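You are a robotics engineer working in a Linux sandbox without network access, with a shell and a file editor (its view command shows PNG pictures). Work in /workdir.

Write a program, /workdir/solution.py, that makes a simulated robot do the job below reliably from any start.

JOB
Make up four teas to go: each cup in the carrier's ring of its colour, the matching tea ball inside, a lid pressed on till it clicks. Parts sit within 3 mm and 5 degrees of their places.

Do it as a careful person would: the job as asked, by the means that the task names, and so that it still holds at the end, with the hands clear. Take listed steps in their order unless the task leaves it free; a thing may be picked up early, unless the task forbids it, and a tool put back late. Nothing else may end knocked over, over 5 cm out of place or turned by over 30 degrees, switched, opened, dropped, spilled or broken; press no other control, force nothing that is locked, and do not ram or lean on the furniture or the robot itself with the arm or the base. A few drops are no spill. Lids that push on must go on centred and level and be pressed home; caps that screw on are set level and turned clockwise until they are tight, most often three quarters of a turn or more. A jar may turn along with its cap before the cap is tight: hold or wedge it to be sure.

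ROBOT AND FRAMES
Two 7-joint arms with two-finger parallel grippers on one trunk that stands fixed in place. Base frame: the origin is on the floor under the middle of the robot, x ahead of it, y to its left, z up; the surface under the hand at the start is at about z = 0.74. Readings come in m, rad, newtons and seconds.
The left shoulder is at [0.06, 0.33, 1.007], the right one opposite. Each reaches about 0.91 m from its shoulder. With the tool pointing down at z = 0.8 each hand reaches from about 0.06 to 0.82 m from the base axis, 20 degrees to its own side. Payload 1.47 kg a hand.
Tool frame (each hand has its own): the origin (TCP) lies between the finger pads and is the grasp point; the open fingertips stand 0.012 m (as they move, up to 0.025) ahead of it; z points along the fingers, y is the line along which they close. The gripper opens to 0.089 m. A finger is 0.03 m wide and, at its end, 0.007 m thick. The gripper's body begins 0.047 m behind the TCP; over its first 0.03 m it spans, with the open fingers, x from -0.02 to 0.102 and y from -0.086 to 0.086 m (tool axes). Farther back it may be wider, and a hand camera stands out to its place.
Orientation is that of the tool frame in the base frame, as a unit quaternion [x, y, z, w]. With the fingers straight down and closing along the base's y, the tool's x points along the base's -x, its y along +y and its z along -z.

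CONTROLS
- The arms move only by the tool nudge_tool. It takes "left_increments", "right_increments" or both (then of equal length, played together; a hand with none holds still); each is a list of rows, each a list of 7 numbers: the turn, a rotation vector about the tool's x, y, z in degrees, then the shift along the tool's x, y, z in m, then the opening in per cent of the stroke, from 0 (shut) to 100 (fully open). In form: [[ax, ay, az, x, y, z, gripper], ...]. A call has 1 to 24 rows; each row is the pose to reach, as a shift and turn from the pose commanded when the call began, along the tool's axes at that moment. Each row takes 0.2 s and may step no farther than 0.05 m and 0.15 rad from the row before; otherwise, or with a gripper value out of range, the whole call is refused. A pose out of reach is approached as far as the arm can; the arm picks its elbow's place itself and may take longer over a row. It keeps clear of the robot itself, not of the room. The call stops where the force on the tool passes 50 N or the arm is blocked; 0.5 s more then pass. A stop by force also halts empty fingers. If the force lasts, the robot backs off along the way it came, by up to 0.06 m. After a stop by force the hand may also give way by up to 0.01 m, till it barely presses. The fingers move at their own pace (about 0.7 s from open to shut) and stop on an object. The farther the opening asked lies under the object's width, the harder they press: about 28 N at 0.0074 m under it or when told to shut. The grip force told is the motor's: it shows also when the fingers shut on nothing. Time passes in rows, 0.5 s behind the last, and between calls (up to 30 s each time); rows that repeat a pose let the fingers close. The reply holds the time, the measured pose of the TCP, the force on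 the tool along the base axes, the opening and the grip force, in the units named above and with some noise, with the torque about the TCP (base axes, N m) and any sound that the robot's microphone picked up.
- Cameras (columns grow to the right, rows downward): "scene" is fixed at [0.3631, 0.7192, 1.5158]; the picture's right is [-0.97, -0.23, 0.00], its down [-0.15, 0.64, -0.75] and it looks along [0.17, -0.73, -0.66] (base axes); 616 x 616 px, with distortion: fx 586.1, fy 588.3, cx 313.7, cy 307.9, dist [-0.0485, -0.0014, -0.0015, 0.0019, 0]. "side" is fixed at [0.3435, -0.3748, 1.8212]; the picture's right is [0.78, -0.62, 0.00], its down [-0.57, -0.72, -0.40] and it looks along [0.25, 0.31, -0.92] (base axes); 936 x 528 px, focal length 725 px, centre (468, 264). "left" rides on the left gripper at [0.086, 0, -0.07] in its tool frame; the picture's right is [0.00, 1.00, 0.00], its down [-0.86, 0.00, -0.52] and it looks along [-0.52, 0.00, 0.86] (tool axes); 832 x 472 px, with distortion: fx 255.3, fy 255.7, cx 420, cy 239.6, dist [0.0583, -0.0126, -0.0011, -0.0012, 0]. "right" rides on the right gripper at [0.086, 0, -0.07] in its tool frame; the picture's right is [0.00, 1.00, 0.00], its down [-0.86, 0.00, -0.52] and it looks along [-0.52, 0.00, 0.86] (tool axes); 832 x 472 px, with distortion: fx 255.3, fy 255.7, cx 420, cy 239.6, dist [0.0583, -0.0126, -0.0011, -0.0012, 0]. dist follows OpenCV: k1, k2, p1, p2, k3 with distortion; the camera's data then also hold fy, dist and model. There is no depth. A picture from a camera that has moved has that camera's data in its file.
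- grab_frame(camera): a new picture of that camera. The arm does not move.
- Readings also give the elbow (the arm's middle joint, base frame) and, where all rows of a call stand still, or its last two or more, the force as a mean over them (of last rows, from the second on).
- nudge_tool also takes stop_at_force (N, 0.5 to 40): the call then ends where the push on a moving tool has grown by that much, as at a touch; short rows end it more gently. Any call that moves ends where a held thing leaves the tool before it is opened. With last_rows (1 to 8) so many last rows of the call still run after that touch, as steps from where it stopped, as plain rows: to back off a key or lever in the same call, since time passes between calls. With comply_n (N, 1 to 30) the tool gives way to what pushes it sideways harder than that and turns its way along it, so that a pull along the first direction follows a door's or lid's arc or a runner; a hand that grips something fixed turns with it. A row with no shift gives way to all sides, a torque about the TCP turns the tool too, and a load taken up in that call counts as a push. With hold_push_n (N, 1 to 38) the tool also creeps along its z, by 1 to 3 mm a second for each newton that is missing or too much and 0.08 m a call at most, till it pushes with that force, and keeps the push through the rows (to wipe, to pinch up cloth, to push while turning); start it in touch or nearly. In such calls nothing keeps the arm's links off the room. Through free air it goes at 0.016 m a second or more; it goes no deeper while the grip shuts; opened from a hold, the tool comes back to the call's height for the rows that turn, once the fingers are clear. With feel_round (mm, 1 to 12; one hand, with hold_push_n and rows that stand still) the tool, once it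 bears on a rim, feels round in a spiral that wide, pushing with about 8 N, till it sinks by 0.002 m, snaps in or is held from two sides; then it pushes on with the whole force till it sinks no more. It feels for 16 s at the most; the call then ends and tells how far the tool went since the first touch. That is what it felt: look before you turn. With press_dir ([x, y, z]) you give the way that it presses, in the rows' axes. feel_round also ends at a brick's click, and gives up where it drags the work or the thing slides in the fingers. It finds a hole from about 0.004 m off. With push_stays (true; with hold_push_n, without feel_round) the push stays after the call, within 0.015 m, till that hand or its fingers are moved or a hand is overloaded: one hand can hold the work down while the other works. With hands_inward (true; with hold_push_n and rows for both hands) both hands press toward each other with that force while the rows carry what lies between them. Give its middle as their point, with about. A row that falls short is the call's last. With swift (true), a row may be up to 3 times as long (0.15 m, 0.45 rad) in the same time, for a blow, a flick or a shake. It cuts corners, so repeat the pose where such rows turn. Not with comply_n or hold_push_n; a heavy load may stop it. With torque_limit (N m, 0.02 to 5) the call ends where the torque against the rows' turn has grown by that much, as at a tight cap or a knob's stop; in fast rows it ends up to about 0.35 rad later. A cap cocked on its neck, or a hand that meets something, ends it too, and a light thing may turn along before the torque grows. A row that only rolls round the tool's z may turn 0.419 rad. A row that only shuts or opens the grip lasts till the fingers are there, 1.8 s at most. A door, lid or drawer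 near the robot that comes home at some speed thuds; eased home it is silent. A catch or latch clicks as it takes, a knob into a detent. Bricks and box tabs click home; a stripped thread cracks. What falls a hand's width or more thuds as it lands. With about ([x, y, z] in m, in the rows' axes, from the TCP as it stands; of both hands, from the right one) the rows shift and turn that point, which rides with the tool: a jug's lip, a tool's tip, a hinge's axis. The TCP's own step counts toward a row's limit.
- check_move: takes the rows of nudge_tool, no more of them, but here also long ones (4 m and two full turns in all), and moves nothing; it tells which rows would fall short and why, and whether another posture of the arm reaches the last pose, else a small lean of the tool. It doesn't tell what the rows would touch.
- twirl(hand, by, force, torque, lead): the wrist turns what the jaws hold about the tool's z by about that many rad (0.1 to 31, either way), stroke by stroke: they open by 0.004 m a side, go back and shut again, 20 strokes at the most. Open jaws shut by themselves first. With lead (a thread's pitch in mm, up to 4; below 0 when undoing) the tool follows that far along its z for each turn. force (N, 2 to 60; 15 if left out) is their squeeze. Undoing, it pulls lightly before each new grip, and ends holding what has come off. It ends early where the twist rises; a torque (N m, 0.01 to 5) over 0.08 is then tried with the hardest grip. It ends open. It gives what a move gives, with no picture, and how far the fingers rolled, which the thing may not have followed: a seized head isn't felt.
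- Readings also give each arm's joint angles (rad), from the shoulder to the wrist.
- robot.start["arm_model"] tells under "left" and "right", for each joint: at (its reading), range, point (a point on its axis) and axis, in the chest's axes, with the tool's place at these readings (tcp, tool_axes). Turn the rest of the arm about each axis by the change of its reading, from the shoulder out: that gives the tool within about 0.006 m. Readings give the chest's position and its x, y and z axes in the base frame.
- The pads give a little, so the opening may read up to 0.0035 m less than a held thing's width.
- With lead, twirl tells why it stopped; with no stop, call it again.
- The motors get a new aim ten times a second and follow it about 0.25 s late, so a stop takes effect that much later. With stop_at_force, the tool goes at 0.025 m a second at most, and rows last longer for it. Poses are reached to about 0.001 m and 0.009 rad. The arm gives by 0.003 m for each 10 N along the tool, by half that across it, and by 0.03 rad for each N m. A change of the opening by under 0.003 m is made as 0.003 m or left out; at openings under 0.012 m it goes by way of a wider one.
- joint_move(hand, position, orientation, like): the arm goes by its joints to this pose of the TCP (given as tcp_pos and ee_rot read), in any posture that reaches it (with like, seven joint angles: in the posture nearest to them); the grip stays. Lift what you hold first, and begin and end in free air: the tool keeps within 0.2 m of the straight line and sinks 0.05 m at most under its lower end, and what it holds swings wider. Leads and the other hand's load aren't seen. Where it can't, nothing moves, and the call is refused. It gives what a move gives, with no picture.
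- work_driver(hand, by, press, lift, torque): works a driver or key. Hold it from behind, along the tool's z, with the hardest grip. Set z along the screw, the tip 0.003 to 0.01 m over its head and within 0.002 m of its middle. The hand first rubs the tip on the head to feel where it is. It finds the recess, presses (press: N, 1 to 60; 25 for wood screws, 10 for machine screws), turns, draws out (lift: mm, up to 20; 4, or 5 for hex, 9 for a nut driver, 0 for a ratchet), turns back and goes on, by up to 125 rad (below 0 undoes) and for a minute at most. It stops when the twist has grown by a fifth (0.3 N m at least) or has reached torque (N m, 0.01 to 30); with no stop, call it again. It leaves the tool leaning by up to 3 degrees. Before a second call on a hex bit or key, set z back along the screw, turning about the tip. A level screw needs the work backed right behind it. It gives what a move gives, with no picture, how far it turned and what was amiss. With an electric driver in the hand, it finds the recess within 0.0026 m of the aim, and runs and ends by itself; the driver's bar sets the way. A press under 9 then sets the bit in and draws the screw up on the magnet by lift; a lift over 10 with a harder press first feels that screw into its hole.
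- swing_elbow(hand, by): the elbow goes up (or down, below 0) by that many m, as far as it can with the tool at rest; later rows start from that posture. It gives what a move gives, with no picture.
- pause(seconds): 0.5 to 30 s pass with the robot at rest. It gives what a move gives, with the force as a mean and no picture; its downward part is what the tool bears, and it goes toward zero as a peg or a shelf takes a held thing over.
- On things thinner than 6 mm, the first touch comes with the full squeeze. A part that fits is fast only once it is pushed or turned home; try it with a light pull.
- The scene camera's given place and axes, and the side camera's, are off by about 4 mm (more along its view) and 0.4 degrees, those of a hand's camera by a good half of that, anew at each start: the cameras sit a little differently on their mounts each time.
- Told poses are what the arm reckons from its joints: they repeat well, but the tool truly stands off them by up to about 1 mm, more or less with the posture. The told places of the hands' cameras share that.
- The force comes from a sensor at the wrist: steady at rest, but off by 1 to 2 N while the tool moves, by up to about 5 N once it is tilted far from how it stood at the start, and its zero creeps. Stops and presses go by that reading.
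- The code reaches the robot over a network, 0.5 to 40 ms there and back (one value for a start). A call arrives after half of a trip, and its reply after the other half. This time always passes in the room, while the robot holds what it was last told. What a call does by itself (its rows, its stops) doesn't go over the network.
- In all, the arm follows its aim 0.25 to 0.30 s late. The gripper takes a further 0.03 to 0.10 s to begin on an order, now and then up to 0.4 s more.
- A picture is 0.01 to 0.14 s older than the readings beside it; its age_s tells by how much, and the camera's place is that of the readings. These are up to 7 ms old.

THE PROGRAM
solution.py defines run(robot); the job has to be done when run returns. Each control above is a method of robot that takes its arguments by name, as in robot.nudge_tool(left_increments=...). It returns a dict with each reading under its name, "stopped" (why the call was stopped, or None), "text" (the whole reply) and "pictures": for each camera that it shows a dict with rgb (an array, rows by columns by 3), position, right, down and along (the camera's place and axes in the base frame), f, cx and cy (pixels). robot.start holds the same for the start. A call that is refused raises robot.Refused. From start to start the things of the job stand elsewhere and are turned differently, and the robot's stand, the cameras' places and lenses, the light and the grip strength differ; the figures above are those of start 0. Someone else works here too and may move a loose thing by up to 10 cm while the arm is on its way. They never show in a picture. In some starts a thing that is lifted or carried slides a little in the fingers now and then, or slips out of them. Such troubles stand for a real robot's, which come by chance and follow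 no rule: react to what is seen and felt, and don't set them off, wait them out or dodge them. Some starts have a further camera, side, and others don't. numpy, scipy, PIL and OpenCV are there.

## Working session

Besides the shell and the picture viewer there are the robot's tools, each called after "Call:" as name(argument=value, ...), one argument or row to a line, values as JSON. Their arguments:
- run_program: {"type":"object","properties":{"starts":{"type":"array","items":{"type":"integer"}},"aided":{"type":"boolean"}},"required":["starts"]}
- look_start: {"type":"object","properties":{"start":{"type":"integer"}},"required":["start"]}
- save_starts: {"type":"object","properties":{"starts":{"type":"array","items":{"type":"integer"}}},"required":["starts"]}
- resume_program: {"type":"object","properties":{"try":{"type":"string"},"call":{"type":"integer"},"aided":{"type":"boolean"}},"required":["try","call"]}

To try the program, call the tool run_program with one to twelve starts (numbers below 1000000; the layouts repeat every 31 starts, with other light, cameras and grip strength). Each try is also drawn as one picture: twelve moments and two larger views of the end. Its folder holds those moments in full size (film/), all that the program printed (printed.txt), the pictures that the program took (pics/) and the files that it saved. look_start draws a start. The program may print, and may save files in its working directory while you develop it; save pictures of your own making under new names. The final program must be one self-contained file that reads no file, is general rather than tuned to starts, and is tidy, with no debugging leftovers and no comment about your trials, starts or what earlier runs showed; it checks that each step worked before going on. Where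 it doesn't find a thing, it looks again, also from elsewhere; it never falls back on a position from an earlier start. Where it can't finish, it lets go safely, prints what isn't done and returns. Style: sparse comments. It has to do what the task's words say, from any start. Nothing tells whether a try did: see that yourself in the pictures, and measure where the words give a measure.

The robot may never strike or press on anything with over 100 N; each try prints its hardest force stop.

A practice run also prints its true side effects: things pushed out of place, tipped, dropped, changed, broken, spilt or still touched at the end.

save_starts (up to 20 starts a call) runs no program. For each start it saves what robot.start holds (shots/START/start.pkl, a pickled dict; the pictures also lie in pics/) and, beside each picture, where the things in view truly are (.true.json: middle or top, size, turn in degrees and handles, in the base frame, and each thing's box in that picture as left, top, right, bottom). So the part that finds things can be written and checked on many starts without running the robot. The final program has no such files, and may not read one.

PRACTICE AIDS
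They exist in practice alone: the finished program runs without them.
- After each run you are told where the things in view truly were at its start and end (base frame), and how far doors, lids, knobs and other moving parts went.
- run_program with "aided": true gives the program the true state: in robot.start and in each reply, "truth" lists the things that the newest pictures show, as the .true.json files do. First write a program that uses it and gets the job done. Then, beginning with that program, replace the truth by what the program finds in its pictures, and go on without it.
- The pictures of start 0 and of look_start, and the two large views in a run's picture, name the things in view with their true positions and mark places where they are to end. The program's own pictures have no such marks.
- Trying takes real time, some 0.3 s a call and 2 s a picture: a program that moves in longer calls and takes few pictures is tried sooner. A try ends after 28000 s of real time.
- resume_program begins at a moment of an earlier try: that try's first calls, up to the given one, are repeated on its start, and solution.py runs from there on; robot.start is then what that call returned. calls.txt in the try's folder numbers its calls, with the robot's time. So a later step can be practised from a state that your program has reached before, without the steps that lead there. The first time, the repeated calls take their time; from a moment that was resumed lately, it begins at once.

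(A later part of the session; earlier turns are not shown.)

```bash
cd /workdir && md5sum solution.py && python dev/measure.py runs/040_start70027 2>&1 | tail -30; ls runs/040_start70033; cat runs/040_start70033/printed.txt | tail -40
```

```text
98a5b8b61ed142bc9231093bcef4c7a3  solution.py
runs/040_start70027
  red 066_left:{'cup': [0.1, -0.0]} 188_left:{'cup': [0.3, -0.1], 'ball': [1.2, -1.3]} 273_left:{'lid': [0.3, 0.2]} 359_left:{'lid': [0.4, 0.2]}
  yellow 088_right:{'cup': [-0.7, 0.2]} 208_right:{'cup': [-0.7, 0.1], 'ball': [-0.9, -0.5]} 297_right:{'lid': [-0.2, -0.2]} 362_right:{'lid': [-0.2, -0.3]}
  green 108_right:{'cup': [0.4, 0.5]} 229_left:{'cup': [0.6, 0.5], 'ball': [0.3, -0.9]} 322_left:{'lid': [0.5, 0.0]} 365_left:{'lid': [0.5, 0.1]}
  blue 170_left:{'cup': [1.0, 0.1]} 248_right:{'cup': [1.0, 0.3], 'ball': [1.7, 0.4]} 345_right:{'lid': [1.4, 1.2]} 347_right:{'lid': [1.5, 1.2]} 355_right:{'lid': [0.3, -0.4]} 368_right:{'lid': [0.3, -0.4]}
calls.txt
film
film.png
pics
printed.txt
solution.py
red cup: no way to set the red cup down
green cup: the green cup slipped out
```

View /workdir/runs/040_start70033/film.png

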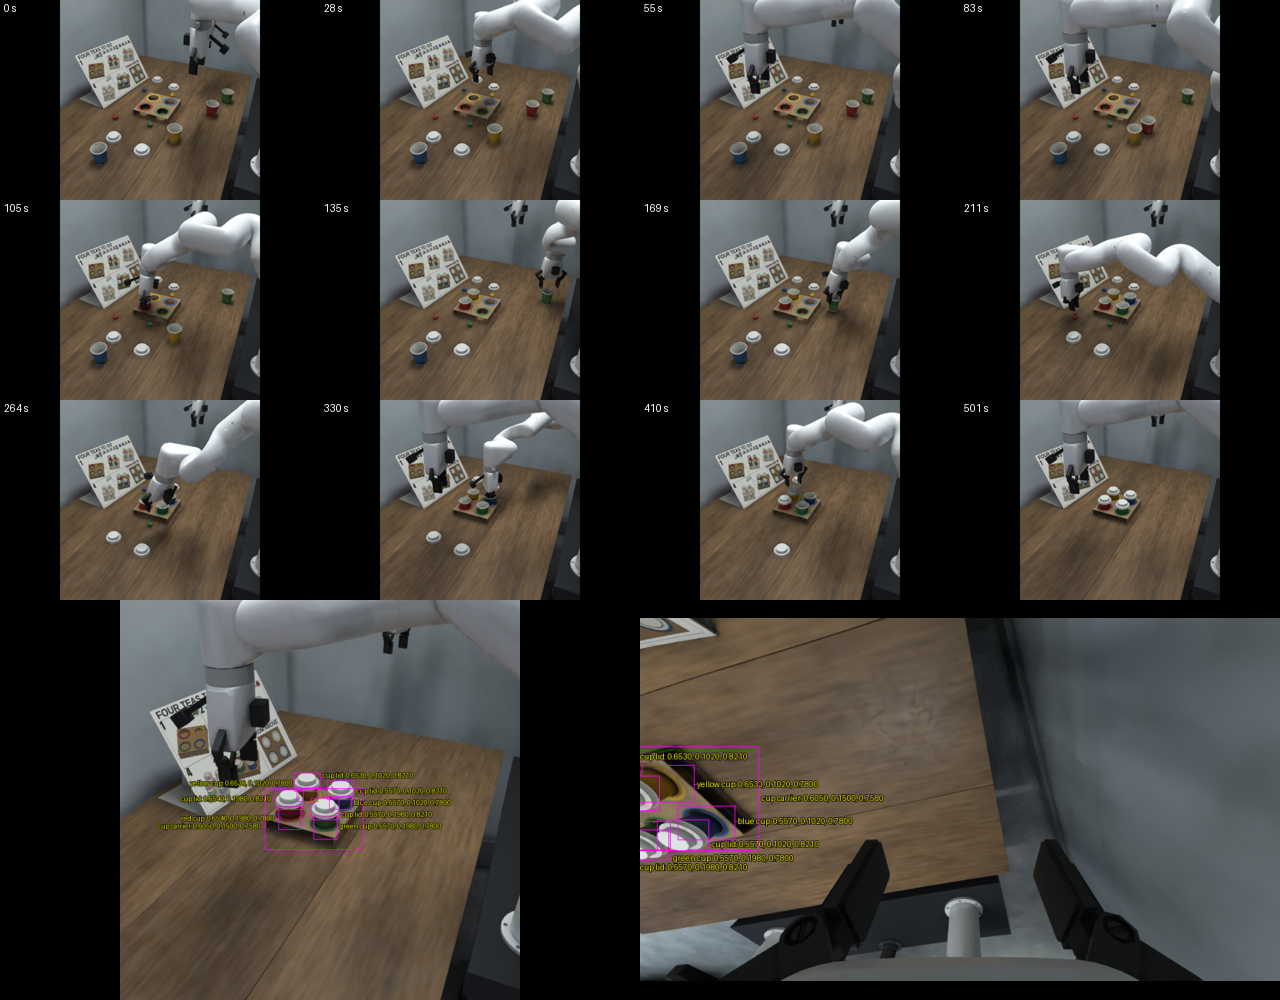

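```bash
cd /workdir && grep -n "no way to set" -B45 -A25 solution.py | sed -n 1,160p; head -80 runs/040_start70033/calls.txt
```

```text
1480-        arm.opening = plan.grasp.jaws.opening
1481-        self.travel(arm, plan.pick.moved(0.04 * UP))
1482-        if watched and not self.still_at(arm, thing, planned, 0.008):
1483-            return False
1484-        pick, aimed = plan.pick.moved(thing.foot - planned), thing.foot
1485-        arm.settle(pick.moved(0.04 * UP), 0.002)
1486-        if arm.move(pick, stride=0.01, stop_at_force=4) and arm.off(pick) > 0.0012:
1487-            raise Trouble(f"the fingers met something on their way to the {thing}")
1488-        if watched and not self.still_at(arm, thing, aimed, 0.003):
1489-            self.withdraw(arm)
1490-            return False
1491-        return True
1492-
1493-    def still_at(self, arm, thing, place, within):
1494-        return (thing in self.look(arm).found or thing.screened) and apart(thing.foot, place) < within
1495-
1496-    def take(self, plan, thing):
1497-        arm = plan.arm
1498-        arm.grip(plan.grasp.jaws.shut)
1499-        if not arm.gripping:
1500-            arm.grip(plan.grasp.jaws.opening)
1501-            raise Trouble(f"the fingers shut beside the {thing}")
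1502-        hold, thing.screened = hold_of(thing, arm.pose, plan.grasp), False
1503-        arm.held = hold._replace(foot=hold.foot * [1, 0, 1])
1504-
1505-    def lift_out(self, arm):
1506-        way, raised = self.world.carrier.way_out(arm.held.thing), arm.pose.moved(0.02 * UP)
1507-        if way.any():
1508-            arm.move(arm.pose.moved(0.004 * UP), rest=1)
1509-            arm.move(arm.pose.moved(way), stride=0.005, rest=1)
1510-        arm.move(raised.moved(way), stride=0.01)
1511-        self.check_hold(arm)
1512-
1513-    def aim(self, arm, foot):
1514-        """The pose that has the held part ready to be set down, with its foot at this place."""
1515-        return pose_for(foot, arm.held.foot, arm.pose.yaw, *arm.held.lean)
1516-
1517-    def bring_over(self, arm, seat, spot):
1518-        """Carries the held part to above its place, which is measured anew from there."""
1519-        world, thing = self.world, arm.held.thing
1520-        lift = lift_of(thing, seat) * UP
1521-        for _ in range(4):
1522-            foot, hold = world.place_of(thing, seat, spot), arm.held
1523-            pose = self.planner.setting(arm, hold, foot, seat, arm.pose)[1]
1524-            if not pose:
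1525:                raise Trouble(f"no way to set the {thing} down")
1526-            self.travel(arm, arm.within_reach(pose.moved(lift)))
1527-            view = self.look(arm)
1528-            if not seat:
1529-                return
1530-            if thing.kind == "cup" and thing not in view.found and not thing.failures:
1531-                raise Trouble(f"the {thing} has shifted in the fingers")
1532-            if world.carrier not in view.found:
1533-                self.overlook(arm, world.carrier.origin, 0.31)
1534-            elif max(apart(foot, world.place_of(thing, seat)), np.linalg.norm(arm.held.foot - hold.foot)) < 0.008:
1535-                return
1536-        raise Trouble("the carrier cannot be made out")
1537-
1538-    def deliver(self, arm, seat, spot):
1539-        thing = arm.held.thing
1540-        for _ in range(3):
1541-            self.bring_over(arm, seat, spot)
1542-            place = self.set_down(arm, seat, spot)
1543-            if place is not None:
1544-                thing.foot, thing.axis, thing.seat, thing.doubt = place, UP, seat, 1.0
1545-                thing.upset, thing.moves = arm.held.grasp.style == "across", thing.moves + 1
1546-                return self.let_go(arm)
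1547-            above = self.world.place_of(thing, seat, spot) + lift_of(thing, seat) * UP
1548-            arm.move(arm.within_reach(arm.pose.at_height(self.aim(arm, above).p[2])), stride=0.01)
1549-            self.check_hold(arm)
1550-        raise Trouble(f"the {thing} does not go down into its place")
1 5.4 s nudge_tool
2 7.2 s nudge_tool
3 9.3 s joint_move
4 14.7 s nudge_tool
5 16.4 s nudge_tool
6 16.4 s grab_frame
7 17.6 s grab_frame
8 20.8 s nudge_tool
9 20.8 s grab_frame
10 24.4 s nudge_tool
11 24.5 s grab_frame
12 28.0 s nudge_tool
13 28.1 s grab_frame
14 31.8 s nudge_tool
15 31.8 s grab_frame
16 36.2 s nudge_tool
17 38.6 s nudge_tool
18 38.6 s grab_frame
19 42.4 s nudge_tool
20 42.4 s grab_frame
21 45.9 s nudge_tool
22 46.0 s grab_frame
23 49.6 s nudge_tool
24 49.6 s grab_frame
25 55.3 s nudge_tool
26 58.5 s nudge_tool
27 58.5 s grab_frame
28 59.6 s nudge_tool
29 61.8 s nudge_tool
30 61.8 s grab_frame
31 63.6 s nudge_tool
32 64.7 s nudge_tool
33 68.3 s nudge_tool
34 68.3 s grab_frame
35 69.8 s nudge_tool
36 73.0 s nudge_tool
37 73.0 s grab_frame
38 74.1 s nudge_tool
39 75.6 s nudge_tool
40 77.2 s nudge_tool
41 78.9 s nudge_tool
42 82.7 s nudge_tool
43 84.6 s joint_move
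44 88.0 s nudge_tool
45 88.1 s grab_frame
46 89.3 s nudge_tool
47 91.5 s nudge_tool
48 91.5 s grab_frame
49 93.2 s nudge_tool
50 94.3 s nudge_tool
51 97.3 s nudge_tool
52 97.3 s grab_frame
53 98.6 s nudge_tool
54 100.5 s nudge_tool
55 101.4 s nudge_tool
56 102.3 s nudge_tool
57 103.6 s nudge_tool
58 105.1 s nudge_tool
59 106.5 s nudge_tool
60 108.0 s nudge_tool
61 108.1 s grab_frame
62 111.0 s nudge_tool
63 111.0 s grab_frame
64 113.3 s nudge_tool
65 113.4 s grab_frame
66 115.1 s nudge_tool
67 116.3 s nudge_tool
68 119.6 s nudge_tool
69 119.7 s grab_frame
70 120.8 s nudge_tool
71 121.8 s nudge_tool
72 123.7 s nudge_tool
73 124.6 s nudge_tool
74 125.5 s nudge_tool
75 126.9 s nudge_tool
76 128.2 s nudge_tool
77 129.6 s nudge_tool
78 131.3 s nudge_tool
79 131.4 s grab_frame
80 135.0 s nudge_tool
```

```bash
cd /workdir && for d in runs/038_* runs/039_* runs/040_*; do s=$(md5sum < $d/solution.py | cut -c1-8); echo "$d $s $(tr '\n' '|' < $d/printed.txt)"; done; echo; grep -nE "open\(|pickle|truth|imwrite|np\.load|np\.save" solution.py; python -m py_compile solution.py && echo compiles
```

```text
runs/038_start1023 98a5b8b6 
runs/038_start1024 98a5b8b6 
runs/038_start1025 98a5b8b6 
runs/038_start1026 98a5b8b6 
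runs/038_start1027 98a5b8b6 
runs/038_start1028 98a5b8b6 
runs/038_start1029 98a5b8b6 
runs/038_start1030 98a5b8b6 
runs/038_start1031 98a5b8b6 blue lid: the lid slipped out|
runs/038_start1032 98a5b8b6 blue lid: the lid slipped out|
runs/038_start1033 98a5b8b6 yellow cup: the yellow cup slipped out|yellow lid: the lid slipped out|yellow lid: the lid slipped out|
runs/038_start1034 98a5b8b6 
runs/039_start5003 98a5b8b6 
runs/039_start5004 98a5b8b6 
runs/039_start5005 98a5b8b6 yellow lid: the lid slipped out|
runs/039_start5006 98a5b8b6 
runs/039_start5007 98a5b8b6 
runs/039_start5008 98a5b8b6 
runs/039_start5009 98a5b8b6 
runs/039_start5010 98a5b8b6 
runs/039_start5011 98a5b8b6 
runs/039_start5012 98a5b8b6 
runs/039_start5013 98a5b8b6 
runs/039_start5014 98a5b8b6 
runs/040_start70022 98a5b8b6 
runs/040_start70023 98a5b8b6 
runs/040_start70024 98a5b8b6 green lid: the lid slipped out|
runs/040_start70025 98a5b8b6 
runs/040_start70026 98a5b8b6 
runs/040_start70027 98a5b8b6 blue cup: the blue cup slipped out|
runs/040_start70028 98a5b8b6 
runs/040_start70029 98a5b8b6 
runs/040_start70030 98a5b8b6 
runs/040_start70031 98a5b8b6 
runs/040_start70032 98a5b8b6 
runs/040_start70033 98a5b8b6 red cup: no way to set the red cup down|green cup: the green cup slipped out|

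compiles
```

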